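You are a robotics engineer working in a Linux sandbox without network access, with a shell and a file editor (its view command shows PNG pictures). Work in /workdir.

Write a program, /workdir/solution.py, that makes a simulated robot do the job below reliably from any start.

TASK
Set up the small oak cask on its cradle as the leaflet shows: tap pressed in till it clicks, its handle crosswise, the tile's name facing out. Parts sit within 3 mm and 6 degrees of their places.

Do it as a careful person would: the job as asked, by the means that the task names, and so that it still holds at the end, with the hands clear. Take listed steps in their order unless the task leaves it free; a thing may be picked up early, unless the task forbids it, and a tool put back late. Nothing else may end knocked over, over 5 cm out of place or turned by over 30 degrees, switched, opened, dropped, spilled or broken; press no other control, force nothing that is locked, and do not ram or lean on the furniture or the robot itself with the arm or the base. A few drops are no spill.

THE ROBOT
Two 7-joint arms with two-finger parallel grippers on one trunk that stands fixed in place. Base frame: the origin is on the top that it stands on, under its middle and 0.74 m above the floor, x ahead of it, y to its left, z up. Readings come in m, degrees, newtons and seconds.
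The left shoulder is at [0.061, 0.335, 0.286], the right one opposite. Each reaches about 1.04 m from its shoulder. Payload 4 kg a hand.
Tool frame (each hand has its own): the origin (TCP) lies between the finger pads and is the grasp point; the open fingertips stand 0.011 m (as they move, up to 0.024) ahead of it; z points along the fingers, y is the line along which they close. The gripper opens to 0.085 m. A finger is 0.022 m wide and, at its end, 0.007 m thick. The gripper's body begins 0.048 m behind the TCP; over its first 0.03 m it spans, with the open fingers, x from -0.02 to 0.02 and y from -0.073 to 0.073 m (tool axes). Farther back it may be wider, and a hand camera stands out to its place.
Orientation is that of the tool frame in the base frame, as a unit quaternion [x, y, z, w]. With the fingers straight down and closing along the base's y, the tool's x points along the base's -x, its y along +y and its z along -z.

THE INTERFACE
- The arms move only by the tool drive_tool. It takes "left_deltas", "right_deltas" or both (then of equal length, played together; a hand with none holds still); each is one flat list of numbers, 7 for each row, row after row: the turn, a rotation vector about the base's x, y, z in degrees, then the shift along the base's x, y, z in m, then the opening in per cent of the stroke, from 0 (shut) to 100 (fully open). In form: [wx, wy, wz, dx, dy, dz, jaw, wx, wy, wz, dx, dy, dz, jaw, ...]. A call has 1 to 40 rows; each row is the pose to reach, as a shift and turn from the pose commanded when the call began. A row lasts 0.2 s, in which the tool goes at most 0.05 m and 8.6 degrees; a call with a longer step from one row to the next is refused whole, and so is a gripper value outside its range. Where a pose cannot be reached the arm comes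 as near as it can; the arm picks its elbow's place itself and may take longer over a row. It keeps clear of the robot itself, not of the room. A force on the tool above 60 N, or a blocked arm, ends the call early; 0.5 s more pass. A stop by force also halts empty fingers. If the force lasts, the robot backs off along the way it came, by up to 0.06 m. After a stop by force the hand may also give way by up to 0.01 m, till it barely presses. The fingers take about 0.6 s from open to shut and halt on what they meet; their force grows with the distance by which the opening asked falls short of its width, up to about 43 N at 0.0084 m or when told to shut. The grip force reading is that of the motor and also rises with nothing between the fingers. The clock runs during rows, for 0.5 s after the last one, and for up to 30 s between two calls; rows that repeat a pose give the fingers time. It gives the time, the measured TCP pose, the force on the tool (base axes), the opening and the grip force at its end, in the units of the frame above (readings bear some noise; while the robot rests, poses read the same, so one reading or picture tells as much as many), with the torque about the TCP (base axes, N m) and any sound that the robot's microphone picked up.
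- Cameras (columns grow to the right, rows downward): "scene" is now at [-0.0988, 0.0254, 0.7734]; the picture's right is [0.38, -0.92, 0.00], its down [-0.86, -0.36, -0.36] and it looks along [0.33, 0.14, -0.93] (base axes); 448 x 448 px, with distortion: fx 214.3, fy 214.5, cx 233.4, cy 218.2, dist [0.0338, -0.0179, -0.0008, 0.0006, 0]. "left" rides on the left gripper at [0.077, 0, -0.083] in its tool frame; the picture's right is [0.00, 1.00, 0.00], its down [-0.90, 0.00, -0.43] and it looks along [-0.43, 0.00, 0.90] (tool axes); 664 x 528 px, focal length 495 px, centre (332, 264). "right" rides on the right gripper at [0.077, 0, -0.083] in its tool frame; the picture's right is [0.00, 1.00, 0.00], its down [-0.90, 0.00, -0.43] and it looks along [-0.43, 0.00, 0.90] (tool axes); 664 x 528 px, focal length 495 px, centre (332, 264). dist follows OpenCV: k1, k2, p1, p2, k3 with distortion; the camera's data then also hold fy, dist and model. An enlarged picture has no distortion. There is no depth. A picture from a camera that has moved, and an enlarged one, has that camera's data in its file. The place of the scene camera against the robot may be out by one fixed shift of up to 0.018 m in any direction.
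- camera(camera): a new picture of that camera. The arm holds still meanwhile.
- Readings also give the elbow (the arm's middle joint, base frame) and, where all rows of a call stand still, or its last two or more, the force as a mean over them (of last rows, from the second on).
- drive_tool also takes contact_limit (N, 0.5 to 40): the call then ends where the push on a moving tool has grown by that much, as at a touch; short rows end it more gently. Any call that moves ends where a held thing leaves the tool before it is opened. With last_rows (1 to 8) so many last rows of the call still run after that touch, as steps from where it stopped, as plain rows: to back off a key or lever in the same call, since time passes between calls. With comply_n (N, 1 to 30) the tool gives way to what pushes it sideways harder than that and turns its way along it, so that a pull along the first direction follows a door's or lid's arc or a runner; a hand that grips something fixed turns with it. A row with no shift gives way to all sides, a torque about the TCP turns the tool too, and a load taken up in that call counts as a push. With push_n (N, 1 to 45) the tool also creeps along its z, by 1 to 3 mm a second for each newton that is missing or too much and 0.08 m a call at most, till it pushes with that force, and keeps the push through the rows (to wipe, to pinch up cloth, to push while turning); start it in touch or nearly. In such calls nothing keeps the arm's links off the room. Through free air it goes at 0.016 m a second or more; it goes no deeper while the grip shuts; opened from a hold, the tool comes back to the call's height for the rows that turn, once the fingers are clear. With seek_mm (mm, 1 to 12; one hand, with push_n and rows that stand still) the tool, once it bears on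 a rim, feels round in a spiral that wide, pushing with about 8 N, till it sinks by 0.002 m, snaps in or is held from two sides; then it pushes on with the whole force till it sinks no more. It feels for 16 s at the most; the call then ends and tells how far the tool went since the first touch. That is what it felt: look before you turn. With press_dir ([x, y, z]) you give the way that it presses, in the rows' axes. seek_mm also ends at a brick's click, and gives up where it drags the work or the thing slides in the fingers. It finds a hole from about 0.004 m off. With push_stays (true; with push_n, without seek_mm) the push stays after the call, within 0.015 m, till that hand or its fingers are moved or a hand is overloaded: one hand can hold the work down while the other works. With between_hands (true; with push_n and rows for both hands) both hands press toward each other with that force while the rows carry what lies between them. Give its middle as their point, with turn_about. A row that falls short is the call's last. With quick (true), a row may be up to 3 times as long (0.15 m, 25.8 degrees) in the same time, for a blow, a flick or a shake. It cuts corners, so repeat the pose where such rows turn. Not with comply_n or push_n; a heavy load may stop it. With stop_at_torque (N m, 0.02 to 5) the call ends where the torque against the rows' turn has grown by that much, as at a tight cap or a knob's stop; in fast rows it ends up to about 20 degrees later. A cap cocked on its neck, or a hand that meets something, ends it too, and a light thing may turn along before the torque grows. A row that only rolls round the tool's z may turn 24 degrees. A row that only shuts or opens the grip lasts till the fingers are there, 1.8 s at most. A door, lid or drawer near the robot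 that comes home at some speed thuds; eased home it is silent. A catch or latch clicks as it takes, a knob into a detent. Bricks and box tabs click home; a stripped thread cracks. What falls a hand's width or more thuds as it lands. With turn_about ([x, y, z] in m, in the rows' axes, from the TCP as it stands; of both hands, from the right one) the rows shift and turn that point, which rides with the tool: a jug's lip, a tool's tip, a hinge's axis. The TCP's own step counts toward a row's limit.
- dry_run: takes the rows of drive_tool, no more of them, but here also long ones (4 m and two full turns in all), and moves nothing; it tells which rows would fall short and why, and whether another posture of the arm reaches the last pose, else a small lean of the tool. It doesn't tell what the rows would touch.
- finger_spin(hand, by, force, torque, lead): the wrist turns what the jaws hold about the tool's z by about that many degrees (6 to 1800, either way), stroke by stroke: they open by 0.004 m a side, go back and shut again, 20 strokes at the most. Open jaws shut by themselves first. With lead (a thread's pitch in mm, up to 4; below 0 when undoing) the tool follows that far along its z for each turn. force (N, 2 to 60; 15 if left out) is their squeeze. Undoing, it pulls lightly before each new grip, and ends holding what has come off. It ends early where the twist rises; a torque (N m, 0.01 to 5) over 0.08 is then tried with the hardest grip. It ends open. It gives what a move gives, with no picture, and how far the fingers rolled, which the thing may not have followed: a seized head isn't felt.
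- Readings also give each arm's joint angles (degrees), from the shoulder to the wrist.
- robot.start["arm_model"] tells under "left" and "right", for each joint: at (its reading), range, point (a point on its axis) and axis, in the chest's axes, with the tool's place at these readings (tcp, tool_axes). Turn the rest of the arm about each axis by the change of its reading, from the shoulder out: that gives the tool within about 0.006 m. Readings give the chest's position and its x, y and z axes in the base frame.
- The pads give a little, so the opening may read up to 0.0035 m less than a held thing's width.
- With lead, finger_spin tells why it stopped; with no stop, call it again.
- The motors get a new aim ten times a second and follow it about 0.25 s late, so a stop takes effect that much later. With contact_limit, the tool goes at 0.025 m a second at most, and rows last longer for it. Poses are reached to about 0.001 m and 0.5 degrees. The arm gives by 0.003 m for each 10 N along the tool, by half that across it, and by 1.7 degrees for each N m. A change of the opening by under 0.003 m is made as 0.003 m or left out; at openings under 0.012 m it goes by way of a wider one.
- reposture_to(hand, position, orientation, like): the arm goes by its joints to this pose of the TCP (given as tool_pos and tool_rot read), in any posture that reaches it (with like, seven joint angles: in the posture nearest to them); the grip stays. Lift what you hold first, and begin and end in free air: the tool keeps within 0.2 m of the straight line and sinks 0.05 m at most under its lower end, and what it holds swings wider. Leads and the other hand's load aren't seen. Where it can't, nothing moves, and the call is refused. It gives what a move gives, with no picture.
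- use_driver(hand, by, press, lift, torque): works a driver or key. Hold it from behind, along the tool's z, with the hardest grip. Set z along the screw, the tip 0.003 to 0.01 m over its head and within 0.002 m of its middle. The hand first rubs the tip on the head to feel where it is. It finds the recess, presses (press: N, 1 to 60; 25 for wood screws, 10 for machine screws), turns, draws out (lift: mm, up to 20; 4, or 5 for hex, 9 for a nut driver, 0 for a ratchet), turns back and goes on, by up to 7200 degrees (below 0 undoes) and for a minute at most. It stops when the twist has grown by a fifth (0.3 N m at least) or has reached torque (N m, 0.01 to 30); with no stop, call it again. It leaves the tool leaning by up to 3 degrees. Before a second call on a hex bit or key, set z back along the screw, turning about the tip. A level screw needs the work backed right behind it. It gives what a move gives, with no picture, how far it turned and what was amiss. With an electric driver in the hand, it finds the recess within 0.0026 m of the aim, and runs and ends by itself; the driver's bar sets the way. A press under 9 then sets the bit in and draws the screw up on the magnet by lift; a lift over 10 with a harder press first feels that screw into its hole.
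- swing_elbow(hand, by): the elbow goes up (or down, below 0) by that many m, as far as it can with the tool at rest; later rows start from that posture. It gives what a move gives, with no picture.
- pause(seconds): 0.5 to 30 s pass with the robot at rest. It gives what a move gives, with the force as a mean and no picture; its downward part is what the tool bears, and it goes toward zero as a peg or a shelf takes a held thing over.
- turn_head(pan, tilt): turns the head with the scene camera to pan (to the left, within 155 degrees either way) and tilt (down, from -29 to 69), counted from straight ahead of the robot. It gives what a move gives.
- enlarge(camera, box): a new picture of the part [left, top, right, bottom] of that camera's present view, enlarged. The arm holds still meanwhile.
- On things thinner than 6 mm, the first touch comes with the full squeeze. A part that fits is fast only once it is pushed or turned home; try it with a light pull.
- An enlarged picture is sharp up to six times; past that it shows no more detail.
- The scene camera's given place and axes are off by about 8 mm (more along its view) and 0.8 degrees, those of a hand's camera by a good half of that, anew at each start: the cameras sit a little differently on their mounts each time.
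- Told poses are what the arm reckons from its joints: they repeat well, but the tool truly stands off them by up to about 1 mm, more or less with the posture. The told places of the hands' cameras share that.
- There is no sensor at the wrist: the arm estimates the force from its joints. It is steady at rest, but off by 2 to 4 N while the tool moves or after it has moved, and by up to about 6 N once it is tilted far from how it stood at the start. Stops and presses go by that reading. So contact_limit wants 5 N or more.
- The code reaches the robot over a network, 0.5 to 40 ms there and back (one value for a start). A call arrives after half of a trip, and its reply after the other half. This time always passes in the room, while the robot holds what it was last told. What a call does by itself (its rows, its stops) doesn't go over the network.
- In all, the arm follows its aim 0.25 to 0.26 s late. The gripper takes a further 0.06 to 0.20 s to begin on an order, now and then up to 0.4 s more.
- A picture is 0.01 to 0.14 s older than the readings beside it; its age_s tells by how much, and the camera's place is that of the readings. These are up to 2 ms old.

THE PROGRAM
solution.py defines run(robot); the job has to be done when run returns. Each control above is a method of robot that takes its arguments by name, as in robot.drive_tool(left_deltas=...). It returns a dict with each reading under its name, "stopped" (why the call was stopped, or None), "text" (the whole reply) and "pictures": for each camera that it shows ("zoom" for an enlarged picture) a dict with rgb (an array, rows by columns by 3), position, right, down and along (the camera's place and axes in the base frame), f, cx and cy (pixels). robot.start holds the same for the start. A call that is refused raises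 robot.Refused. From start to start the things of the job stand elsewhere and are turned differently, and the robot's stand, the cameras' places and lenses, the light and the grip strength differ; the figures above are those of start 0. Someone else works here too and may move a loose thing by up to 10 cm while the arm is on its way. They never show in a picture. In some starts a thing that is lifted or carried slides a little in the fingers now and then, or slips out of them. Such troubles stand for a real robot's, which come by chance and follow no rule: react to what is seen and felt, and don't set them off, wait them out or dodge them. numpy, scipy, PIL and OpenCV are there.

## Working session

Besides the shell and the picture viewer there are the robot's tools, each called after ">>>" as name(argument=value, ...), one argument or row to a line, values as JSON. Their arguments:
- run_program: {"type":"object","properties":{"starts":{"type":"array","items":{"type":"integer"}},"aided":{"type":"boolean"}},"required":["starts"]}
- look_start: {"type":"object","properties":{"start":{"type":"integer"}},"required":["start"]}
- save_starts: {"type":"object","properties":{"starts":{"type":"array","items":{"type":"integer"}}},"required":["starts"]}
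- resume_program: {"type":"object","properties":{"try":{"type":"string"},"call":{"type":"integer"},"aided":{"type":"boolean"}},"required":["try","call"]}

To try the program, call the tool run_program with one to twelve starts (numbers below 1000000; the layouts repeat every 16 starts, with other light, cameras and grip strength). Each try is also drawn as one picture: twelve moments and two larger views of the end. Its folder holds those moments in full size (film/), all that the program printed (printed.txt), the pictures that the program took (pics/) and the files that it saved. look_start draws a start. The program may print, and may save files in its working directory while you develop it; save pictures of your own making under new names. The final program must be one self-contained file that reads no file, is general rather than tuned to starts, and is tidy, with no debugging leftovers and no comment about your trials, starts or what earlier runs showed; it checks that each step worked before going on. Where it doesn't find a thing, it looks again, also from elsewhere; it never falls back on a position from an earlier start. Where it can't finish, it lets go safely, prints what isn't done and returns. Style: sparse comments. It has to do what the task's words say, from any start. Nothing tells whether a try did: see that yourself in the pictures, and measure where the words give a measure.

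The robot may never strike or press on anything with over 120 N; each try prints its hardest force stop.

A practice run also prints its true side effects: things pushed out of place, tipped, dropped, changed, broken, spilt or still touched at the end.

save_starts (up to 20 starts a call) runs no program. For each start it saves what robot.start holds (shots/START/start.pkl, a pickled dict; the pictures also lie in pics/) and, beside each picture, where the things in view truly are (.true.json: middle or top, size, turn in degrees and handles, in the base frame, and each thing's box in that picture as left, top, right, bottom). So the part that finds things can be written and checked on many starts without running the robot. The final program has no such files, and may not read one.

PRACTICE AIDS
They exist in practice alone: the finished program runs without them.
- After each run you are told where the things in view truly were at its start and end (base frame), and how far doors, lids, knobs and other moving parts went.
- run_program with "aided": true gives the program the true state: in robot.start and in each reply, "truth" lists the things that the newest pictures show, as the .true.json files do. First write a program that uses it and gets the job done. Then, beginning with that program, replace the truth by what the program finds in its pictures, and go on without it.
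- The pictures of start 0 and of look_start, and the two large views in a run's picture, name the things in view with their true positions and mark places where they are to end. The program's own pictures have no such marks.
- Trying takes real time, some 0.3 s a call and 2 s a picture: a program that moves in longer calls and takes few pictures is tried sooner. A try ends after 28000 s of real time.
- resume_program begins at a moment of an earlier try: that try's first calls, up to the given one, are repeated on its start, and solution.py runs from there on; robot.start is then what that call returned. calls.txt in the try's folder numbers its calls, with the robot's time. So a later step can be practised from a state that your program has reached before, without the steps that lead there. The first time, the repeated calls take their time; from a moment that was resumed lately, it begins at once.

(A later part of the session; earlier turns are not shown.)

```bash
cd /workdir && cat src/00_geom.py src/10_shape.py src/20_parts.py
```

```text
"""Sets up the table cask: tile, cup, cask, tap, handle, bung and vent peg, in the leaflet's order."""
from dataclasses import dataclass
from functools import cached_property
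from operator import itemgetter

import cv2
import numpy as np
from scipy.spatial import cKDTree
from scipy.spatial.transform import Rotation

MM = 0.001
EX, EY, EZ = np.eye(3)


class Trouble(Exception):
    """A step that could not be finished."""


class Missing(Trouble):
    def __init__(self, part):
        super().__init__(f'the {part.name} is not where it was expected')
        self.part = part


# ---------------------------------------------------------------- poses

def unit(v):
    v = np.asarray(v, float)
    return v / np.linalg.norm(v, axis=-1, keepdims=True)


def pose(R=None, p=(0, 0, 0)):
    T = np.eye(4)
    T[:3, :3] = np.eye(3) if R is None else R
    T[:3, 3] = p
    return T


def shift(*p):
    return pose(None, np.ravel(p))


def turn(axis, degrees):
    return pose(Rotation.from_rotvec(unit(axis) * degrees, degrees=True).as_matrix())


def twist(v):
    return pose(Rotation.from_rotvec(v[3:]).as_matrix(), v[:3])


def untwist(T):
    return np.r_[T[:3, 3], Rotation.from_matrix(T[:3, :3]).as_rotvec()]


def inv(T):
    return pose(T[:3, :3].T, -T[:3, :3].T @ T[:3, 3])


def adjoint(T):
    R = T[:3, :3]
    return np.block([[R, np.cross(T[:3, 3], R.T).T], [0 * R, R]])


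def carry(T, P):
    return np.asarray(P, float) @ T[:3, :3].T + T[:3, 3]


def frame(z, x, p=(0, 0, 0)):
    z = unit(z)
    x = unit(x - z * np.dot(x, z))
    return pose(np.column_stack([x, np.cross(z, x), z]), p)


def flat(x, y, yaw=0.0, z=0.0):
    return shift(x, y, z) @ turn(EZ, yaw)


def yaw_of(T):
    return np.degrees(np.arctan2(T[1, 0], T[0, 0]))


def angle(a, b):
    return np.degrees(np.arccos(np.clip(unit(a) @ unit(b), -1, 1)))


def apart(A, B):
    """Distance (m) and angle (degrees) between two poses."""
    v = untwist(inv(A) @ B)
    return np.linalg.norm(v[:3]), np.degrees(np.linalg.norm(v[3:]))


def between(A, B, t):
    w = Rotation.from_matrix(B[:3, :3] @ A[:3, :3].T).as_rotvec()
    return pose(Rotation.from_rotvec(w * t).as_matrix() @ A[:3, :3], A[:3, 3] + t * (B[:3, 3] - A[:3, 3]))


def interpolate(way, step, swing):
    """Poses along way, at most step (m) and swing (degrees) apart, and closer at either end."""
    marks = np.r_[0, np.cumsum([max(d / step, a / swing, 1e-6) for d, a in map(apart, way, way[1:])])]
    speed = np.ones(int(np.ceil(marks[-1])) + 2 * (marks[-1] > 1))
    speed[[0, -1]] = 0.5
    rows = []
    for s in np.interp(np.cumsum(speed) / speed.sum() * marks[-1], marks, range(len(way))):
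        i = min(int(s), len(way) - 2)
        rows.append(between(way[i], way[i + 1], s - i))
    return rows


# ---------------------------------------------------------------- shapes (sizes in mm)

class Shape:
    """A part's edges and volume, in its own frame."""

    def __init__(self, spacing):
        self.spacing = spacing
        self.curves, self.cones, self.solids, self.hollows = [], [], [], []

    def count(self, length):
        return max(2, int(length / self.spacing))

    def path(self, *corners, closed=False):
        corners = np.array(corners + corners[:1] * closed, float)
        for a, b in zip(corners, corners[1:]):
            n = self.count(np.linalg.norm(b - a))
            P = a + np.linspace(0, 1, 2 * n + 1)[1::2, None] * (b - a)
            self.curves.append((P * MM, np.tile(unit(b - a), (n, 1))))

    def arc(self, at, radius, height, first=0, last=360):
        n = self.count(radius * np.radians(last - first))
        a = np.radians(np.linspace(first, last, 2 * n + 1)[1::2])
        P = np.c_[radius * np.cos(a), radius * np.sin(a), np.full(n, height)]
        self.curves.append((carry(at, P * MM), np.c_[-np.sin(a), np.cos(a), 0 * a] @ at[:3, :3].T))

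    def prism(self, outline, low, high, at=np.eye(4), hollow=False, edges='lhs'):
        """A convex outline (anticlockwise) drawn out along z; edges at its low and high end and its sides."""
        xy = np.array(outline, float)
        normal = unit(np.roll(xy, -1, 0) - xy) @ [[0, -1], [1, 0]]
        reach = (normal * xy).sum(1)

        def depth(P):
            Q = carry(inv(at), P) / MM
            return np.minimum((reach - Q[:, :2] @ normal.T).min(1), np.minimum(Q[:, 2] - low, high - Q[:, 2]))

        (self.hollows if hollow else self.solids).append(depth)
        ends = [carry(at, np.c_[xy, np.full(len(xy), z)] * MM) / MM for z in (low, high)]
        for key, end in zip('lh', ends):
            if key in edges:
                self.path(*end, closed=True)
        if 's' in edges:
            for a, b in zip(*ends):
                self.path(a, b)

    def box(self, x, y, z, **how):
        self.prism([(x[0], y[0]), (x[1], y[0]), (x[1], y[1]), (x[0], y[1])], *z, **how)

    def lathe(self, profile, rings=(), at=np.eye(4), hollow=False):
        """A profile of (radius, height) turned about z; rings are the corners that show as circles."""
        r, z = np.array(profile, float).T

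        def depth(P):
            Q = carry(inv(at), P) / MM
            side = np.interp(Q[:, 2], z, r) - np.hypot(Q[:, 0], Q[:, 1])
            return np.minimum(side, np.minimum(Q[:, 2] - z[0], z[-1] - Q[:, 2]))

        (self.hollows if hollow else self.solids).append(depth)
        for i in rings:
            self.arc(at, r[i], z[i])
        for i in range(len(r) - 1):
            if not hollow and z[i + 1] - z[i] > 1.5:
                n = self.count(z[i + 1] - z[i])
                self.cones.append((at, r[i] * MM, z[i] * MM, r[i + 1] * MM, z[i + 1] * MM, n))

    def depth(self, P):
        """How many mm each point lies inside the part; below 0 outside."""
        d = np.max([f(P) for f in self.solids], axis=0)
        for f in self.hollows:
            d = np.minimum(d, -f(P))
        return d

    def edges(self, eye):
        """Points and directions of the creases, and of the outline as it is seen from eye."""
        curves = list(self.curves)
        for at, r0, z0, r1, z1, n in self.cones:
            e = carry(inv(at), eye)
            cosine = (r0 + (r1 - r0) / (z1 - z0) * (e[2] - z0)) / max(np.hypot(e[0], e[1]), 1e-6)
            if abs(cosine) < 0.97:
                for a in np.arctan2(e[1], e[0]) + np.arccos(cosine) * np.array([1, -1]):
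                    A, B = carry(at, [[r * np.cos(a), r * np.sin(a), z] for r, z in ((r0, z0), (r1, z1))])
                    curves.append((A + np.linspace(0, 1, 2 * n + 1)[1::2, None] * (B - A), np.tile(unit(B - A), (n, 1))))
        return np.vstack([c[0] for c in curves]), np.vstack([c[1] for c in curves])

    def finish(self):
        P = np.vstack([self.edges(eye)[0] for eye in (EX + 0.1 * EY, EY + 0.1 * EZ, EZ + 0.1 * EX)])
        self.low, self.high = P.min(0) - 0.004, P.max(0) + 0.004
        return self

    def hides(self, eye, P):
        """Which points the part hides from eye."""
        ray = unit(eye - P)
        with np.errstate(divide='ignore', invalid='ignore'):
            bounds = (np.array([self.low, self.high])[:, None] - P) / ray
        near = np.maximum(np.nanmax(bounds.min(0), axis=1), 0.0008)
        far = np.minimum(np.nanmin(bounds.max(0), axis=1), np.linalg.norm(eye - P, axis=1))
        hidden = far > near
        if hidden.any():
            t = near[hidden, None] + (far - near)[hidden, None] * np.linspace(0, 1, 32) ** 2
            Q = P[hidden, None] + t[..., None] * ray[hidden, None]
            hidden[hidden] = (self.depth(Q.reshape(-1, 3)).reshape(t.shape) > 0.15).any(1)
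        return hidden


ALONG_X = frame(EX, EY)
ALONG_Y = frame(EY, EZ)


# ---------------------------------------------------------------- the parts, as the leaflet draws them

def cradle_shape():
    """Origin: the bench under the seated cask's middle; x to the slot, y to the ring."""
    s = Shape(5)
    s.box((-60.5, 101.5), (-94, 159.8), (0, 10.8))
    s.box((78.1, 97.9), (-35.8, 35.8), (10.8, 24), edges='hs')
    s.box((-5.3, 5.3), (-36, 36), (10.8, 40.5), edges='h')
    saddle = shift(0, 0, 0.1185) @ ALONG_Y
    s.lathe([(60, -60), (60, 60)], at=saddle, hollow=True)
    for near, far in ((36, 50), (-50, -36)):
        s.box((-56, 56), (near, far), (10.8, 83), edges='s')
        for side in (1, -1):
            s.path((48 * side, near, 83), (56 * side, near, 83), (56 * side, far, 83), (48 * side, far, 83))
        for y in (near, far):
            s.arc(saddle, 60, y, 128, 232)
    s.spacing = 3
    s.box((83.2, 92.8), (-29, 29), (10.8, 24.01), hollow=True, edges='h')
    for radius in (24.4, 28.2):
        s.arc(shift(0, 0.1163, 0), radius, 15.5)
    return s.finish()


def belly(y):
    return 62 - 10.1 * (y / 80) ** 2


def cask_shape():
    """Origin: its middle; y to the tap hole, z to the bung hole."""
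    s = Shape(5)
    s.lathe([(belly(y), y) for y in np.linspace(-80, 80, 11)], (0, 10), ALONG_Y)
    for y in (22, 32, 62, 75, -22, -32, -62, -75):
        s.arc(ALONG_Y, belly(y) + 0.3, y)
    s.lathe([(44.8, 65.7), (44.8, 80), (44.8, 120)], (0, 1), ALONG_Y, True)
    s.lathe([(44.8, -120), (44.8, -80), (44.8, -65.7)], (1, 2), ALONG_Y, True)
    s.spacing = 1.5
    s.arc(np.eye(4), 11, 61.6)
    s.arc(shift(0, 0, -0.0265) @ ALONG_Y, 7.4, 65.7)
    return s.finish()


def holder_shape(length):
    s = Shape(5)
    s.box((-length / 2, length / 2), (-35, 35), (0, 24))
    return s.finish()


def tile_shape():
    """Origin: the middle of its foot; the name faces -y."""
    s = Shape(2)
    s.prism([(0, -26.8), (1.8, -28.1), (40, -28.1), (40, 28.1), (1.8, 28.1), (0, 26.8)], -4.05, 4.05, ALONG_Y)
    return s.finish()


def cup_shape():
    s = Shape(3)
    s.lathe([(21.4, 0), (23.8, 3.2), (23.9, 6.9), (28, 30)], (0, 1, 2, 3))
    s.lathe([(19.5, 5.5), (24.4, 30.01)], (0, 1), hollow=True)
    return s.finish()


def tap_shape():
    """Origin: the middle of its block; x to the tip, z to the handle's hole."""
    s = Shape(2)
    s.box((-12, 12.5), (-11.8, 11.8), (-12, 11.4))
    s.lathe([(10.2, 12.5), (9.1, 42.3), (10.9, 46.7), (10.9, 50.8), (7.3, 50.81), (7.3, 64.7), (5.6, 68.9)], (3, 6), ALONG_X)
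    s.lathe([(5, -28), (5, -12)], (0,))
    s.spacing = 1.2
    s.lathe([(5.4, -6.3), (5.4, 10.5), (5.9, 11.41)], (0, 2), hollow=True)
    return s.finish()


def handle_shape():
    """Origin: its foot; the bar runs along y."""
    s = Shape(2)
    half = [(8, 22), (19, 30), (19, 40), (15, 44)]
    s.prism(half + [(-y, z) for y, z in half[::-1]], -5, 5, ALONG_X)
    s.lathe([(3.7, 0), (5.2, 3.1), (5.2, 22)], (0,))
    return s.finish()


def bung_shape():
    s = Shape(2)
    s.lathe([(8.5, 0), (10.6, 4.3), (10.6, 16), (13.6, 23.3), (13.6, 34)], (0, 3, 4))
    s.spacing = 1.2
    s.arc(np.eye(4), 4.4, 34)
    return s.finish()


def peg_shape():
    s = Shape(1.2)
    s.lathe([(1.95, 0), (3.2, 3.3), (3.2, 18.5), (6.35, 24), (6.35, 36), (4, 39)], (0, 5))
    return s.finish()


def fingertip(width):
    """How far the fingertips stand ahead of the TCP at this opening (both in m)."""
    def rise(w):
        return np.sqrt(0.057 ** 2 - (w / 2 - 0.005) ** 2)

    return 0.0111 + 0.0116 * (rise(width) - rise(0.085)) / (rise(0) - rise(0.085))


def fingers(width):
    s = Shape(1.5)
    tip = fingertip(width) / MM
    for side in (1, -1):
        pad, seam, back = side * (width / MM / 2 + np.array([0.05, 1.55, 6.65]))
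        s.path((11, seam, tip - 4.7), (11, seam, tip - 37.5), (11, back, tip - 37.5), (11, back, tip - 4.7))
        s.path((9.55, pad, tip - 1.4), (9.55, back, tip - 1.4))
        if width > 0.03:
            s.path((6.3, pad, tip), (-6.3, pad, tip))
            s.path((-11, pad, tip - 4.7), (-11, pad, tip - 30))
        s.box((-11, 11), sorted((pad, back)), (tip - 37.5, tip - 3), edges='')
        s.box((-8, 8), sorted((pad, back)), (tip - 37.5, tip), edges='')
        s.box((-7, 7), sorted((pad + 3 * side, pad + 16 * side)), (tip - 70, tip - 13), edges='')
    s.low, s.high = np.array([-0.012, -0.065, -0.06]), np.array([0.012, 0.065, 0.026])
    return s
```

```bash
cd /workdir && cat src/30_fit.py src/35_find.py src/40_arm.py
```

```text
# ---------------------------------------------------------------- fitting shapes to pictures

CAMERA = frame([-np.sin(np.radians(25.5)), 0, np.cos(np.radians(25.5))], EY, [0.077, 0, -0.083])


class Body:
    """Something with a pose to be found: T is the estimate, drawn toward prior by sigma (mm, degrees).

    All three count in the frame of its parent: another body, a hand, or None for the base.
    """

    def __init__(self, shape, T, sigma=(1,) * 6, parent=None):
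        self.shape = shape
        self.expect(parent, T, sigma)

    def expect(self, parent, T, sigma):
        self.parent, self.T, self.prior = parent, T, T
        self.sigma = np.r_[np.array(sigma[:3]) * MM, np.radians(sigma[3:])]

    @property
    def place(self):
        return self.parent.place @ self.T if self.parent else self.T

    @property
    def chain(self):
        return [*self.parent.chain, self] if isinstance(self.parent, Body) else [self]


class View:
    """One picture with its camera; mount is the camera's error on its mount, slack the arm's at this pose."""

    def __init__(self, picture, hand):
        self.rgb = np.ascontiguousarray(picture['rgb'][..., :3])
        self.soft = cv2.GaussianBlur(self.rgb.astype(np.float32), (0, 0), 0.7)
        self.f, self.centre = picture['f'], np.array([picture['cx'], picture['cy']]) - 0.5
        axes = np.column_stack([picture[k] for k in ('right', 'down', 'along')])
        self.told = pose(Rotation.from_matrix(axes).as_matrix(), picture['position'])
        self.hand, self.mount = hand, hand.mount
        self.slack = Body(None, np.eye(4), (0.6, 0.6, 0.6, 0.12, 0.12, 0.12))
        self.fingers = Body(fingers(hand.width), np.eye(4), parent=hand)

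    @property
    def tool(self):
        return self.told @ self.slack.T @ inv(CAMERA)

    @property
    def camera(self):
        return self.told @ self.slack.T @ self.mount.T

    def seen(self, body):
        """The body's pose in the camera's frame."""
        if body.parent is self.hand:
            return inv(self.camera) @ self.tool @ body.T
        return inv(self.camera) @ body.place

    def pixels(self, Q):
        return self.f * Q[..., :2] / np.maximum(Q[..., 2:], 1e-3) + self.centre

    def project(self, P):
        return self.pixels(carry(inv(self.camera), P))

    def inside(self, uv, border=3):
        return ((uv > border) & (uv < np.array(self.rgb.shape[1::-1]) - 1 - border)).all(-1)

    def outline(self, body, others=(), whole=False):
        """The body's visible edge points: in its frame, in the picture, and their normals there."""
        M = self.seen(body)
        P, D = body.shape.edges(inv(M)[:3, 3])
        Q = carry(M, P)
        keep = (whole | self.inside(self.pixels(Q))) & (Q[:, 2] > 0.03)
        for other in {body} if whole and body.parent is not self.hand else {body, self.fingers, *others}:
            back = inv(self.seen(other))
            keep[keep] = ~other.shape.hides(back[:3, 3], carry(back, Q[keep]))
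        P, Q, D = P[keep], Q[keep], D[keep] @ M[:3, :3].T
        uv = self.pixels(Q)
        along = self.pixels(Q + 1e-4 * D) - uv
        keep = np.linalg.norm(along, axis=1) > 0.2e-4 * self.f / Q[:, 2]
        return P[keep], uv[keep], unit(along[keep]) @ [[0, 1], [-1, 0]]

    def telling(self, body, P, normal):
        """How much each edge point tells: all alike, but on a held part as much as it moves when that slides."""
        if body.parent is not self.hand:
            return np.ones(len(P))
        Q = carry(self.seen(body), P)
        g = np.c_[normal, -(normal * Q[:, :2]).sum(1) / Q[:, 2]] @ CAMERA[:3, :3].T
        return np.hypot(g[:, 0], g[:, 2]) + 0.1

    def profiles(self, uv, normal, steps):
        """Colours across each edge point."""
        grid = uv[:, None] + steps[:, None] * normal[:, None]
        side = 1.3 * normal[:, None, ::-1] * [1, -1]
        maps = [(grid + k * side).astype(np.float32) for k in (-1, 0, 1)]
        return sum(cv2.remap(self.soft, m, None, cv2.INTER_LINEAR, borderMode=cv2.BORDER_REPLICATE) for m in maps) / 3

    @cached_property
    def warmth(self):
        """How much redder than the bench each pixel is."""
        ratio = np.log((self.soft[..., 0] + 4) / (self.soft[..., 2] + 4))
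        pale = ratio[(ratio > -0.15) & (ratio < 0.55) & (self.soft[..., 1] > 0.5 * np.median(self.soft[..., 1]))]
        return cv2.blur(ratio - (np.median(pale) if pale.size else 0.25), (3, 3))

    @cached_property
    def ridges(self):
        """For eight directions, how clear an edge passes near each pixel."""
        gx, gy = (cv2.Sobel(np.sqrt(self.soft), cv2.CV_32F, *d, scale=1 / 8) for d in ((1, 0), (0, 1)))
        a, b = (gx * gx - gy * gy).sum(2), 2 * (gx * gy).sum(2)
        size = np.hypot(a, b) + 1e-9
        clear = size / (size + 0.2 ** 2)
        turns = np.arange(8) * np.pi / 4
        maps = [(clear * np.maximum((a * np.cos(t) + b * np.sin(t)) / size, 0) ** 2).astype(np.float32) for t in turns]
        return np.array([cv2.GaussianBlur(cv2.dilate(m, np.ones((5, 5))), (0, 0), 1.5) for m in maps])

    def sample(self, image, uv, *layer):
        u, v = np.moveaxis(np.clip(np.rint(uv).astype(int), 0, np.array(self.rgb.shape[1::-1]) - 1), -1, 0)
        return image[(*layer, v, u)]

    def rate(self, body, shifts, points=80):
        """How well the body's edges would agree for each of these shifts (camera axes)."""
        M = self.seen(body)
        P, _, normal = self.outline(body, whole=True)
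        if len(P) < 12:
            return np.zeros(len(shifts))
        total = self.telling(body, P, normal).cumsum()
        some = np.searchsorted(total, (np.arange(points) + 0.5) / points * total[-1])
        layer = np.rint(np.arctan2(normal[some, 1], normal[some, 0]) * 8 / np.pi).astype(int) % 8
        uv = self.pixels(carry(M, P[some]) + shifts[:, None])
        return np.where(self.inside(uv), self.sample(self.ridges, uv, layer), 0.25).mean(1)

    def edges_near(self, uv, normal, reach):
        """For each point, the offset of the likeliest edge within reach (pixels) and how clear it is, 0 to 1."""
        steps = np.arange(-2 * int(reach) - 3, 2 * int(reach) + 4) / 2
        colour = self.profiles(uv, normal, steps)
        slope = np.linalg.norm(colour[:, 2:] - colour[:, :-2], axis=2)
        before, here, after = slope[:, :-2], slope[:, 1:-1], slope[:, 2:]
        score = np.sqrt(here) * ((here >= before) & (here > after)) * np.exp(-(steps[2:-2] / reach) ** 2)
        at = np.arange(len(uv)), score.argmax(1)
        bend = np.minimum(before[at] - 2 * here[at] + after[at], -1e-6)
        offset = steps[2:-2][at[1]] + np.clip(0.25 * (before[at] - after[at]) / bend, -0.25, 0.25)
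        return offset, np.clip((here[at] - 4) / 12, 0, 1) * (score[at] > 0)


def crowded(uv, normal):
    """Points with another edge of the model close beside them."""
    pairs = cKDTree(uv).query_pairs(5.0, output_type='ndarray')
    i, j = pairs.T
    across = np.abs(((uv[j] - uv[i]) * normal[i]).sum(1))
    close = (across > 1.0) & (across < 3.5) & (np.abs((normal[i] * normal[j]).sum(1)) > 0.9)
    return np.isin(np.arange(len(uv)), pairs[close])


def match(view, body, others, reach):
    P, uv, normal = view.outline(body, others)
    if len(P) < 6:
        return None
    offset, clear = view.edges_near(uv, normal, reach)
    weight = clear * np.where(crowded(uv, normal), 0.15, 1)
    return P, uv + offset[:, None] * normal, normal, weight * min(1, 120 / max(weight.sum(), 1))


def linearise(view, body, P, target, normal):
    """Errors of matched points in pixels, and their slopes for a motion of the body and of the camera."""
    M = view.seen(body)
    Q = carry(M, P)
    error = ((target - view.pixels(Q)) * normal).sum(1)
    g = view.f / Q[:, 2:] * np.c_[normal, -(normal * Q[:, :2]).sum(1) / Q[:, 2]]
    own = g @ M[:3, :3]
    return error, np.c_[own, np.cross(P, own)], -np.c_[g, np.cross(Q, g)]


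def fit(pairs, free, others=(), reaches=(8, 5, 3, 2)):
    """Moves the free bodies (parts, mounts, slacks) till the edges agree for each pair of view and body."""
    column = {body: slice(6 * i, 6 * i + 6) for i, body in enumerate(free)}
    size = 6 * len(column)
    for reach in reaches:
        found = [(view, body, match(view, body, others, reach)) for view, body in pairs]
        for scale in (0.6 * reach, 0.35 * reach, 0.25 * reach):
            H, b = np.zeros((size, size)), np.zeros(size)
            for body, c in column.items():
                root = np.kron(np.eye(2), body.T[:3, :3]) / body.sigma[:, None]
                H[c, c] += root.T @ root
                b[c] += root.T @ root @ untwist(inv(body.T) @ body.prior)
            for view, body, matched in found:
                if matched is None:
                    continue
                error, by_body, by_camera = linearise(view, body, *matched[:3])
                weight = matched[3] / (1 + (error / scale) ** 2) ** 2
                J = np.zeros((len(error), size))
                slopes = {link: by_body @ adjoint(inv(body.place) @ link.place) for link in body.chain}
                slopes.update({view.mount: by_camera, view.slack: by_camera * (body.parent is not view.hand)})
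                for what in slopes.keys() & column.keys():
                    J[:, column[what]] = slopes[what]
                H += J.T @ (J * weight[:, None])
                b += J.T @ (weight * error)
            step = np.linalg.solve(H, b)
            for body, c in column.items():
                body.T = body.T @ twist(step[c])


def agreement(view, body, others=()):
    """The share of the body's visible edge points that lie on an edge of the picture."""
    P, uv, normal = view.outline(body, others)
    if len(uv) < 12:
        return 0.0
    offset, clear = view.edges_near(uv, normal, 3)
    return np.average((np.abs(offset) < 1.3) & (clear > 0.1), weights=view.telling(body, P, normal))


# ---------------------------------------------------------------- finding things

HELD = (0.6, 0.3, 1.2, 1, 1.2, 1)


def grid(*axes):
    return np.stack(np.meshgrid(*axes, indexing='ij'), -1).reshape(-1, len(axes))


def seat_camera(view):
    """Finds the camera's place on its mount from the fingers in the picture."""
    steps = np.arange(-14, 14.1, 0.8) * MM
    shifts = grid(steps, steps, steps)
    view.mount.T = shift(-shifts[view.rate(view.fingers, shifts, 60).argmax()])
    fit([(view, view.fingers)], [view.mount], reaches=(4, 3, 2))


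def lock_on(view, body, others):
    """Fits one body from where it is expected, else from the best start nearby; gives its agreement."""
    def settle(T, reaches):
        body.T = T
        fit([(view, body)], [body], others, reaches)
        return agreement(view, body, others), body.T

    expected = body.T
    best = settle(expected, (8, 5, 3))
    if best[0] < 0.8:
        body.T = expected
        steps = np.arange(-0.012, 0.012, 0.003 * max(view.seen(body)[2, 3], 0.1))
        shifts = grid(steps, steps, [0])
        score, T = settle(expected @ shift(shifts[view.rate(body, shifts).argmax()] @ view.seen(body)[:3, :3]), (5, 3, 3))
        if score > best[0] + 0.12:
            best = score, T
    body.T = best[1]
    return best[0]


def follow_slide(view, body, others):
    """Fits a held part, which may have slid between the pads, most likely straight down; gives its agreement."""
    expected, down = body.T, -view.tool[2, :3]

    def doubt(shifts, degrees):
        sunk = np.maximum(shifts @ down, 0)
        return 20 * np.linalg.norm(shifts - np.multiply.outer(sunk, down), axis=-1) + 3 * sunk + degrees / 70

    def settle(T):
        body.expect(view.hand, T, HELD)
        fit([(view, body)], [body], others, (4, 3, 2))
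        moved, score = body.T @ inv(expected), agreement(view, body, others)
        return score - doubt(moved[:3, 3], apart(moved, np.eye(4))[1]), score, body.T

    shifts, guesses = grid(np.arange(-15, 15, 0.6), [0], np.arange(-5, 22, 0.6)) * MM, []
    for tilt in range(-16, 17, 2):
        body.T = turn(EY, tilt) @ expected
        rating = view.rate(body, shifts @ CAMERA[:3, :3]) - doubt(shifts, abs(tilt)) / 2
        guesses.append((rating.max(), shift(shifts[rating.argmax()]) @ body.T))
    starts = [expected, *(T for _, T in sorted(guesses, key=itemgetter(0))[-5:])]
    _, score, T = max(map(settle, starts), key=itemgetter(0))
    body.expect(view.hand, T, HELD)
    return score


def search(view, part, rests, centre, radius, others=()):
    """Looks for a part in one of its rest poses within radius of centre; gives its agreement and pose."""
    steps = np.arange(-radius, radius, 0.005 * view.camera[2, 3] + 0.0005)
    spots = grid(centre[0] + steps, centre[1] + steps, [0])
    middle = (part.shape.low + part.shape.high) / 2
    uv = view.project(spots + carry(rests[0], middle) * EZ)
    tinted = cv2.blur(((view.warmth > part.warmth[0]) & (view.warmth < part.warmth[1])).astype(np.float32), (15, 15))
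    spots = spots[view.inside(uv) & (view.sample(tinted, uv) > 0.2)]
    trial, guesses = Body(part.shape, np.eye(4)), []
    cells = np.floor((spots[:, :2] - centre[:2]) / 0.2 + 0.5)
    for cell in np.unique(cells, axis=0):
        near = spots[(cells == cell).all(1)]
        mean = near.mean(0)
        for rest in rests:
            trial.T = shift(mean - carry(rest, middle) * [1, 1, 0]) @ rest
            rating = view.rate(trial, (near - mean) @ view.camera[:3, :3], 60)
            guesses.append((rating.max(), shift(near[rating.argmax()] - mean) @ trial.T))
    results = []
    for _, T in sorted(guesses, key=itemgetter(0))[-8:]:
        trial.expect(None, T, (5, 5, 2, 1, 1, 5))
        fit([(view, trial)], [trial], others, (8, 5, 3))
        shown = len(view.outline(trial, others)[0]) / max(len(view.outline(trial, whole=True)[0]), 1)
        results.append((agreement(view, trial, others) * min(1, shown / 0.8), trial.T))
    return max(results, key=itemgetter(0), default=(0.0, None))


def turned(rest, step, span=360, middle=0):
    return [turn(EZ, middle + yaw) @ rest for yaw in np.arange(-span / 2, span / 2, step)]


# ---------------------------------------------------------------- arms

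def hover(side, lean=0.0, at=(0, 0, 0)):
    """A downward tool pose with the camera toward azimuth side; lean tips the wrist toward the camera's side."""
    return shift(at) @ turn(EZ, side) @ turn(EY, lean) @ turn(EX, 180)


def gaze(target, distance, side, slant=0.0):
    """The tool pose whose camera looks at target from azimuth side, slant degrees off the vertical."""
    T = hover(side, slant - 25.5)
    camera = T @ CAMERA
    return shift(target - distance * camera[:3, 2] - camera[:3, 3]) @ T


def back(T, distance):
    return T @ shift(0, 0, -distance)


def above(T, height):
    return shift(0, 0, height) @ T


def euler(order, angles):
    return Rotation.from_euler(order, angles).as_matrix()


class Arm:
    """An arm's joint angles in closed form, good to a few degrees."""
    SWIVELS = np.radians(np.arange(-90, 91, 10))

    def __init__(self, start, name):
        model = start['arm_model'][name]
        points = np.array(model['point']) @ start['chest axes'] + start['chest position']
        self.shoulder = np.r_[points[0, :2], points[1, 2]]
        self.upper, self.fore = np.linalg.norm(points[[3, 5]] - points[[1, 3]], axis=1)
        self.reach = np.linalg.norm(np.subtract(model['tcp'], model['point'][5]))
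        self.low, self.high = np.array(model['range']).T
        up = np.sign(model['axis'][0][2])
        self.signs = np.array([up, 1, -up, 1, -up, 1, -up])

    def postures(self, T):
        """Joint angles for each swivel of the elbow and either wrist flip, and the degrees left to the nearest limit."""
        wrist = back(T, self.reach)[:3, 3] - self.shoulder
        span = np.clip(np.linalg.norm(wrist), 0.12, self.upper + self.fore - 1e-4)
        line = unit(wrist)
        along = (span ** 2 + self.upper ** 2 - self.fore ** 2) / (2 * span)
        up = unit(EZ - line * line[2])
        round_ = np.outer(np.cos(self.SWIVELS), up) + np.outer(np.sin(self.SWIVELS), np.cross(line, up))
        elbow = along * line + np.sqrt(self.upper ** 2 - along ** 2) * round_
        q = np.zeros((len(elbow), 7))
        q[:, 0], q[:, 1] = np.arctan2(elbow[:, 1], elbow[:, 0]), np.arccos(elbow[:, 2] / self.upper)
        behind = elbow[:, :2] @ wrist[:2] < 0
        q[behind, 0] += np.pi
        q[behind, 1] *= -1
        fore = np.einsum('nji,nj->ni', euler('ZY', q[:, :2]), unit(span * line - elbow))
        q[:, 2], q[:, 3] = np.arctan2(fore[:, 1], fore[:, 0]), np.arccos(fore[:, 2])
        rest = (euler('ZY', q[:, :2]) @ euler('ZY', q[:, 2:4])).transpose(0, 2, 1) @ T[:3, :3] @ np.diag([-1, -1, 1])
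        q[:, 4], q[:, 5] = np.arctan2(rest[:, 1, 2], rest[:, 0, 2]), np.arccos(np.clip(rest[:, 2, 2], -1, 1))
        q[:, 6] = np.arctan2(rest[:, 2, 1], -rest[:, 2, 0])
        flipped = q * [1, 1, 1, 1, 1, -1, 1] + np.pi * np.array([0, 0, 0, 0, 1, 0, 1])
        q = (np.degrees(np.vstack([q, flipped])) * self.signs + 180) % 360 - 180
        margin = np.minimum(q - self.low, self.high - q)
        margin[:, 3] = np.minimum(2 * margin[:, 3], q[:, 3] - 15)
        return q, margin.min(1)

    def follow(self, path):
        """The best posture to begin a chain of poses with, and its worth: below -50 where it cannot be followed."""
        q, margin = map(np.array, zip(*(self.postures(T) for T in path)))
        torn = (np.abs(np.diff(q, axis=0)) > 170).any((0, 2))
        least = margin.min(0) - 3
        worth = np.minimum(least, 15) - 100 * (torn | (least < 0))
        worth -= np.tile(np.abs(np.degrees(self.SWIVELS)), 2) / 4 + 0.02 * np.abs(q[0, :, 4])
        return q[0, worth.argmax()], worth.max()
```

```bash
cd /workdir && cat src/50_bench.py src/60_job.py
```

```text
# ---------------------------------------------------------------- what is on the bench

STANDING = (3, 3, 0.05, 0.05, 0.05, 2)
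SEATED = (0.7, 0.7, 0.4, 1.5, 1.5, 1.5)
LOOSE = (1.5, 1.5, 2, 3, 3, 3)
BLUE, BROWN, PALE = (-2, -0.35), (0.12, 1.2), (-0.7, 0.6)
UPRIGHT = np.eye(4)
UNSEEN = shift(0, 0, -1)


class Part(Body):
    """A thing of the job: it lies on the bench in one of its rest poses, sits in a seat of its parent, or is held."""

    def __init__(self, name, shape, warmth, rests=(UPRIGHT,), parent=None, seat=UNSEEN):
        super().__init__(shape, seat, SEATED if parent else STANDING, parent)
        self.name, self.warmth, self.rests = name, warmth, rests

    def sit(self, parent, seat, sigma):
        now = inv(parent.place) @ self.place
        self.expect(parent, seat, sigma)
        self.T = now

    def stand(self, T):
        """Takes T, put square on the bench, as its pose."""
        rest = min(self.rests, key=lambda rest: apart(pose(rest[:3, :3]), pose(T[:3, :3]))[1])
        self.expect(None, flat(T[0, 3], T[1, 3], yaw_of(T @ inv(rest))) @ rest, STANDING)


def fixtures(start):
    """The camera pole's foot and the arms' columns."""
    s = Shape(20)
    s.lathe([(47, 0), (47, 30), (38, 31), (38, 80)])
    s.box((-100, 75), (-30, 30), (78, 96), at=turn(EZ, start.get('head pan, tilt', [0])[0]))
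    s.lathe([(30, 96), (22, 400)], at=shift(-0.02, 0, 0))
    for y in (0.33, -0.33):
        s.lathe([(48, 0), (48, 200), (62, 230), (62, 340)], at=shift(0.06, y, 0))
    return Body(s.finish(), np.eye(4))


class Bench:
    """The hands, the parts, and what the cameras have shown of them."""

    def __init__(self, robot):
        self.readings = dict(robot.start, sounds=[])
        self.left, self.right = Hand(robot, 'left', self.readings), Hand(robot, 'right', self.readings)
        self.fixtures = fixtures(robot.start)
        self.cradle = Part('cradle', cradle_shape(), BROWN, turned(UPRIGHT, 5, 90))
        self.cask = Part('cask', cask_shape(), BROWN, turned(shift(0, 0, 0.074), 8, 176))
        self.cup = Part('cup', cup_shape(), (0.55, 2))
        self.tile_holder = Part('tile holder', holder_shape(150), BLUE, turned(UPRIGHT, 6, 180, 90))
        self.tap_holder = Part('tap holder', holder_shape(210), BLUE, turned(UPRIGHT, 5, 180, 90))
        self.tile = Part('tile', tile_shape(), PALE, parent=self.tile_holder, seat=shift(-0.03, 0, 0.014))
        self.peg = Part('vent peg', peg_shape(), BROWN, parent=self.tile_holder, seat=shift(0.045, 0, 0.013))
        self.tap = Part('tap', tap_shape(), PALE, parent=self.tap_holder,
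                        seat=flat(-0.0345, 0, 180, 0.0365) @ turn(EY, 2))
        self.handle = Part('handle', handle_shape(), BROWN, parent=self.tap_holder, seat=shift(0.02, 0, 0.01))
        self.bung = Part('bung', bung_shape(), PALE, parent=self.tap_holder, seat=shift(0.075, 0, 0.014))
        self.parts = [self.cradle, self.cask, self.cup, self.tile_holder, self.tap_holder,
                      self.tile, self.tap, self.handle, self.bung, self.peg]

    def clearance(self, points, without=(), weights=1):
        """The least distance of these points from the bench and what is on it, up to 0.03 m."""
        room = np.minimum(points[:, 2], 0.03)
        for body in (self.fixtures, *self.parts):
            local = carry(inv(body.place), points)
            near = ((local > body.shape.low - 0.03) & (local < body.shape.high + 0.03)).all(1)
            if body not in without and near.any():
                room[near] = np.minimum(room[near], -body.shape.depth(local[near]) * MM)
        return (room * weights).min()

    def room_for(self, tool, width, without=()):
        points, weights = hull(width)
        return self.clearance(carry(tool, points), without, weights)

    def in_sight(self, tool, point, without=()):
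        eye = (tool @ CAMERA)[:3, 3]
        return not any(part.shape.hides(*carry(inv(part.place), [eye]), carry(inv(part.place), [point]))[0]
                       for part in self.parts if part not in without)

    def study(self, view, *wanted):
        """Fits these parts, and what they sit on, to a picture; gives each one's agreement with it."""
        parts = list(dict.fromkeys(link for part in wanted for link in part.chain))
        shown = []
        for part in parts:
            before = part.T
            if part is part.chain[0]:
                part.prior = before
            if (follow_slide if part.parent is view.hand else lock_on)(view, part, self.parts) > 0.45:
                shown.append(part)
            else:
                part.T = before
        fit([(view, part) for part in shown], [*parts, view.slack], self.parts, (3, 2, 2))
        view.hand.bias = inv(view.hand.told) @ view.tool
        return {part: agreement(view, part, self.parts) for part in parts}

    def see(self, hand, *wanted):
        """Takes a picture in which all of these parts have to show about where they are expected."""
        scores = self.study(hand.look(), *wanted)
        for part in wanted:
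            if scores[part] < 0.45:
                raise Missing(part)

    def discover(self, view, part, centre, radius):
        score, T = search(view, part, part.rests, centre, radius)
        if score > 0.68:
            part.stand(T)
        return score > 0.68

    def survey(self, hand, wanted, viewpoints):
        """Finds each wanted part about the middle of its area, and with the same pictures the camera's mount."""
        views, missing = [], dict(wanted)
        for viewpoint in viewpoints:
            hand.travel([gaze(*viewpoint)])
            views.append(hand.look())
            if len(views) == 1:
                seat_camera(views[0])
            missing = {part: area for part, area in missing.items() if not self.discover(views[-1], part, *area)}
            if not missing and len(views) > 2:
                break
        else:
            raise Trouble(f'found no {" or ".join(part.name for part in missing)}')
        pairs = [(view, part) for view in views for part in wanted]
        fit(pairs, [*wanted, *(view.slack for view in views)], self.parts, (8, 5))
        pairs = [pair for pair in pairs if agreement(*pair, self.parts) > 0.5] + [(view, view.fingers) for view in views]
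        fit(pairs, [hand.mount, *wanted, *(view.slack for view in views)], self.parts, (4, 3, 2, 2))

    def viewpoints(self, hand, target, distance, sides, slants):
        """Those poses looking at target that the arm can take in free air."""
        poses = [gaze(target, distance, side, slant) for slant in slants for side in sides]
        return [T for T in poses if hand.arm.follow([T])[1] > -5 and self.room_for(T, 0.085) > 0.025]

    def find_again(self, hand, part):
        """Looks from several sides for a part that is not where it was."""
        last = part.place[:3, 3] * [1, 1, 0]
        for viewpoint in self.viewpoints(hand, last, 0.42, (0, 70, -70), (0, 20)):
            hand.travel([viewpoint])
            view = hand.look()
            if self.study(view, part)[part] > 0.7 or self.discover(view, part, last, 0.16):
                return self.study(view, part)
        raise Trouble(f'lost the {part.name}')


# ---------------------------------------------------------------- how each part is held and where it goes

def grip(side, lean, tip, width):
    """The tool's pose on a part, from where its fingertips are (mm)."""
    return back(hover(side, lean, np.array(tip) * MM), fingertip(width * MM))


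@dataclass
class Grip:
    """The tool's pose on a part; the jaws open by spare beyond its width, and let go of it short of its seat."""
    hold: np.ndarray
    width: float
    cost: float
    spare: float = 0.02
    short: float = 0.0

    @property
    def opening(self):
        return min(self.width + self.spare, 0.085)

    @property
    def release(self):
        return self.opening - self.spare / 3


def grips(sides, leans, tip, width):
    return [Grip(grip(side, lean, tip, width), width * MM, abs(lean - leans[0]) / 4) for side in sides for lean in leans]


@dataclass
class Fitting:
    """A part goes into seat on its support, from depth (m) along out, and is pressed at butt (mm) with force (N)."""
    part: Part
    hand: Hand
    grips: list
    support: Part
    seat: np.ndarray
    depth: float
    turns: tuple = (0,)
    butt: tuple = (0, 0, 0)
    force: float = 0
    out: tuple = (0, 0, 1)
    steady: bool = False
    clicks: bool = False
    grip: Grip = None

    def goal(self, height=0.0):
        return self.support.place @ self.seat @ shift(height * np.array(self.out))

    @property
    def proud(self):
        return (inv(self.goal()) @ self.part.place)[:3, 3] @ self.out

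    def thumb(self, hold):
        """The pose on the part of shut fingers that press on its butt, turned as they are in hold."""
        corner = 0.007 * np.clip(-5 * hold[:3, 0] @ self.out, -1, 1) * hold[:3, 0]
        return back(pose(hold[:3, :3], np.array(self.butt) * MM - corner), fingertip(0))


ROUND = tuple(range(0, 360, 30))
LEANS = (0, -15, 15, -30, 30)
SADDLE = shift(0, 0, 0.1183)
SADDLED = (0.4, 3, 0.3, 0.3, 2, 0.3)
SAG = shift(0, -0.072, 0.05) @ turn(EX, -11.7) @ shift(0, 0.074, -0.049)
HOLD_DOWN = 44
NUDGES = ((0, 0), (0, 0), (2, 0), (-2, 0), (0, 1.2), (0, -1.2), (4, 0), (-4, 0))


def tap_grips():
    on_block = grips((180,), (20, 15, 25, 10, 30), (0, 0, -7), 23.8) + grips((0,), (-30, -35, -40, -45), (3, 0, -6), 23.8)
    on_shank = [Grip(turn(EX, roll) @ grip(180, lean, (26 + 0.3 * lean, 0, abs(roll) / 3 - 9), 19), 0.0195, 10 + abs(roll) / 2, 0.01)
                for roll in (-15, -11, -7, 7, 11, 15) for lean in (10, 15, 20)]
    return on_block + on_shank


def handle_grips():
    on_faces = [Grip(grip(side, lean, (0, 0, 30), 10), 0.01, 15 + abs(lean) / 4, 0.0055, 0.01)
                for side in (90, 270) for lean in range(-25, 26, 5)]
    return grips((0, 180), (*LEANS, -10, 10), (0, 0, 26), 38) + on_faces


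# ---------------------------------------------------------------- the job

class Job(Bench):
    def __init__(self, robot):
        super().__init__(robot)
        self.home = {self.left: hover(30, 0, (0.36, 0.64, 0.3)), self.right: hover(30, 0, (0.4, -0.25, 0.3))}
        self.held_down = False
        self.fittings = {job.part: job for job in (
            Fitting(self.tile, self.right, grips((0, 180), LEANS, (0, 0, 21), 8.2),
                    self.cradle, flat(0.088, 0, 90, 0.014), 0.01),
            Fitting(self.cup, self.right, grips(ROUND, LEANS[:3], (0, 0, 12), 55.5),
                    self.cradle, shift(0, 0.1163, 0.012), 0.004, ROUND),
            Fitting(self.tap, self.left, tap_grips(), self.cask, flat(0, 0.1165, -90, -0.0265), 0.018,
                    butt=(-13, 0, -3), force=52, out=(-1, 0, 0), steady=True, clicks=True),
            Fitting(self.handle, self.left, handle_grips(), self.tap, shift(0, 0, -0.0063), 0.0177,
                    (0, 180), (0, 0, 44), 16, steady=True),
            Fitting(self.bung, self.left, grips(ROUND, LEANS, (0, 0, 22), 27.2),
                    self.cask, shift(0, 0, 0.046), 0.016, ROUND, (0, 0, 34), 28),
            Fitting(self.peg, self.right, grips(ROUND, LEANS, (0, 0, 24), 12.7),
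                    self.bung, shift(0, 0, 0.016), 0.018, ROUND, (0, 0, 40), 16))}

    def other(self, hand):
        return self.right if hand is self.left else self.left

    def park(self, hand):
        if hand is self.right:
            self.let_up()
        if apart(hand.place, self.home[hand])[0] > 0.02:
            hand.travel([self.home[hand]])

    def look_round(self):
        def over(x, y):
            return np.array([x, y, 0])

        self.survey(self.left, {self.tap_holder: (over(0.28, 0.52), 0.26)},
                    [(over(0.27, 0.49), 0.52, 0), (over(0.27, 0.47), 0.44, -70, 15), (over(0.27, 0.47), 0.36, 70, 20),
                     (over(0.33, 0.68), 0.5, 40), (over(0.35, 0.33), 0.5, -40)])
        self.park(self.left)
        self.survey(self.right, {self.cradle: (over(0.3, 0.17), 0.2), self.cask: (over(0.11, 0.16), 0.16),
                                 self.cup: (over(0.3, -0.08), 0.25), self.tile_holder: (over(0.16, -0.1), 0.22)},
                    [(over(0.24, 0.17), 0.52, 90), (over(0.25, -0.03), 0.54, 30), (over(0.25, 0.12), 0.42, -10, 20),
                     (over(0.25, -0.15), 0.5, 90), (over(0.36, 0.05), 0.55, 0)])

    # ------------------------------------------------------------ small parts

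    def plan(self, job):
        """Picks the grip and the turn in the seat that leave most room for gripper, camera and arm; gives the path."""
        part, rooms, plans = job.part, {}, []

        def room(tool, opening):
            key = np.round(tool, 4).tobytes()
            if key not in rooms:
                rooms[key] = min(self.room_for(tool, opening, (part,)) / MM, 14)
                rooms[key] -= 10 * (not self.in_sight(back(tool, 0.03), carry(tool, 0.01 * EZ), (part,)))
            return rooms[key]

        for option in job.grips:
            for yaw in job.turns:
                goal = job.goal() @ turn(EZ, yaw)
                start, end = part.place @ option.hold, above(goal, option.short) @ option.hold
                least = min(room(start, option.opening), room(end, option.release))
                if least > 0:
                    entry = goal @ shift((job.depth + 0.025) * np.array(job.out))
                    path = [back(start, 0.05), start, above(start, 0.1), above(between(start, end, 0.5), 0.08),
                            entry @ option.hold, end, back(end, 0.04), goal @ job.thumb(option.hold)]
                    worth = job.hand.arm.follow(path)[1]
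                    plans.append((least + 2 * min(least, 4) + worth - option.cost - apart(start, end)[1] / 30, option, yaw, path))
        score, job.grip, yaw, path = max(plans, key=itemgetter(0), default=(-100, None, 0, None))
        if score < -50:
            raise Trouble(f'no room to take the {part.name}')
        job.seat = job.seat @ turn(EZ, yaw)
        return path

    def take(self, job):
        part, hand = job.part, job.hand
        hand.travel(self.plan(job))
        self.see(hand, part)
        hand.move(back(part.place @ job.grip.hold, 0.035), opening=job.grip.opening)
        hand.move(part.place @ job.grip.hold, step=0.006)
        self.see(hand, part)
        hand.open(0)
        if abs(hand.width - job.grip.width) > 0.003:
            raise Trouble(f'missed the {part.name}')
        T = inv(hand.place) @ part.place
        centred = shift(0, -carry(T, job.grip.hold[:3, 3])[1], 0) @ T
        part.expect(hand, centred, HELD)
        hand.move(above(hand.place, 0.025), step=0.006)

    def carry_to(self, hand, part, goal):
        """Carries the held part to goal over the lowest way that is clear."""
        end = goal @ inv(part.T)
        load = carry(part.T, part.shape.edges(EX + EY + EZ)[0])
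        for height in np.arange(max(hand.place[2, 3], end[2, 3]) + 0.01, 0.4, 0.02):
            way = [above(T, height - T[2, 3]) for T in (hand.place, end)]
            if all(min(self.room_for(T, hand.width, (part,)), self.clearance(carry(T, load), (part,))) > 0.018
                   for T in interpolate(way, 0.025, 10)):
                break
        hand.move(*way, end, step=0.025, swing=5)

    def try_in(self, job, nudge):
        """One gentle try at the seat, off the aim by nudge (mm along and across the camera's line of sight)."""
        part, hand = job.part, job.hand

        def tool_at(height, aside=(0, 0, 0)):
            return shift(aside) @ job.goal(height) @ inv(part.T)

        hand.move(tool_at(job.depth + 0.007), step=0.008)
        self.see(hand, job.support, part)
        out = job.goal()[:3, :3] @ job.out
        across = unit(np.cross(out, hand.place[:3, 0] + hand.place[:3, 2] / 2))
        aside = (nudge[0] * np.cross(across, out) + nudge[1] * across) * MM
        hand.move(tool_at(job.depth + 0.002, aside), step=0.003)
        hand.zero()
        hand.reach(tool_at(max(job.depth - 0.007, -0.001), aside), step=0.002)
        if job.proud < job.depth - 0.002 and job.depth > 0.007 and hand.load @ out < 9:
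            hand.reach(tool_at(job.grip.short - 0.001, aside / 2), step=0.003)
        return job.proud < job.grip.short + 0.4 * (job.depth - job.grip.short)

    def set_in(self, job):
        part, hand = job.part, job.hand
        self.carry_to(hand, part, job.goal(job.depth + 0.03))
        self.see(hand, job.support, part)
        if not any(self.try_in(job, nudge) for nudge in NUDGES):
            hand.move(job.goal(job.depth + 0.03) @ inv(part.T), step=0.008)
            raise Trouble(f'the {part.name} did not go in')
        part.sit(job.support, job.seat, LOOSE)
        part.T = above(part.T, -job.grip.short)
        hand.open(job.grip.release)
        hand.move(back(hand.place, 0.04), step=0.012)
        self.see(hand, part)

    def press_home(self, job):
        """Presses the part in with shut fingers; one that clicks, till it does."""
        hand, heard = job.hand, len(self.readings['sounds'])
        out = job.goal()[:3, :3] @ job.out
        thumb = job.goal(max(job.proud, 0)) @ job.thumb(job.grip.hold)
        lifted = shift(0.007 * out) @ thumb
        hand.move(back(lifted, 0.03), step=0.012, opening=0)
        hand.move(lifted, step=0.008)
        hand.zero()
        hand.reach(thumb, step=0.003)

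        def press(force):
            backing = {self.right: HOLD_DOWN * EZ - job.clicks * np.clip(force - 12, 0, 26) * out}
            bear({hand: force * out, **(backing if job.steady else {})})

        def clicked():
            return any('snap' in sound or 'click' in sound for sound in self.readings['sounds'][heard:])

        for force in np.arange(10, job.force + 1, 6):
            press(force)
            if clicked():
                break
        for _ in range(4):
            press(0)
            if hand.load @ out < 5:
                break
        hand.reach(lifted, back(lifted, 0.03), step=0.008)
        hand.open(job.grip.opening)
        if job.clicks:
            if not clicked():
                raise Trouble(f'the {job.part.name} did not click')
            job.part.expect(job.support, job.seat, SEATED)
            job.clicks = job.force = 0
        self.see(hand, job.part)

    def fit_part(self, part):
        job = self.fittings[part]
        if not job.steady:
            self.park(self.other(job.hand))
        if part.parent is not job.support:
            if part.parent is not job.hand:
                self.take(job)
            if job.steady:
                self.hold_down()
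            self.set_in(job)
        if job.force:
            if job.steady:
                self.hold_down()
            self.press_home(job)
        distance, degrees = apart(part.T, job.seat)
        if distance > 0.003 or degrees > 5:
            raise Trouble(f'the {part.name} does not sit right')
        part.sit(job.support, job.seat, SEATED)
```

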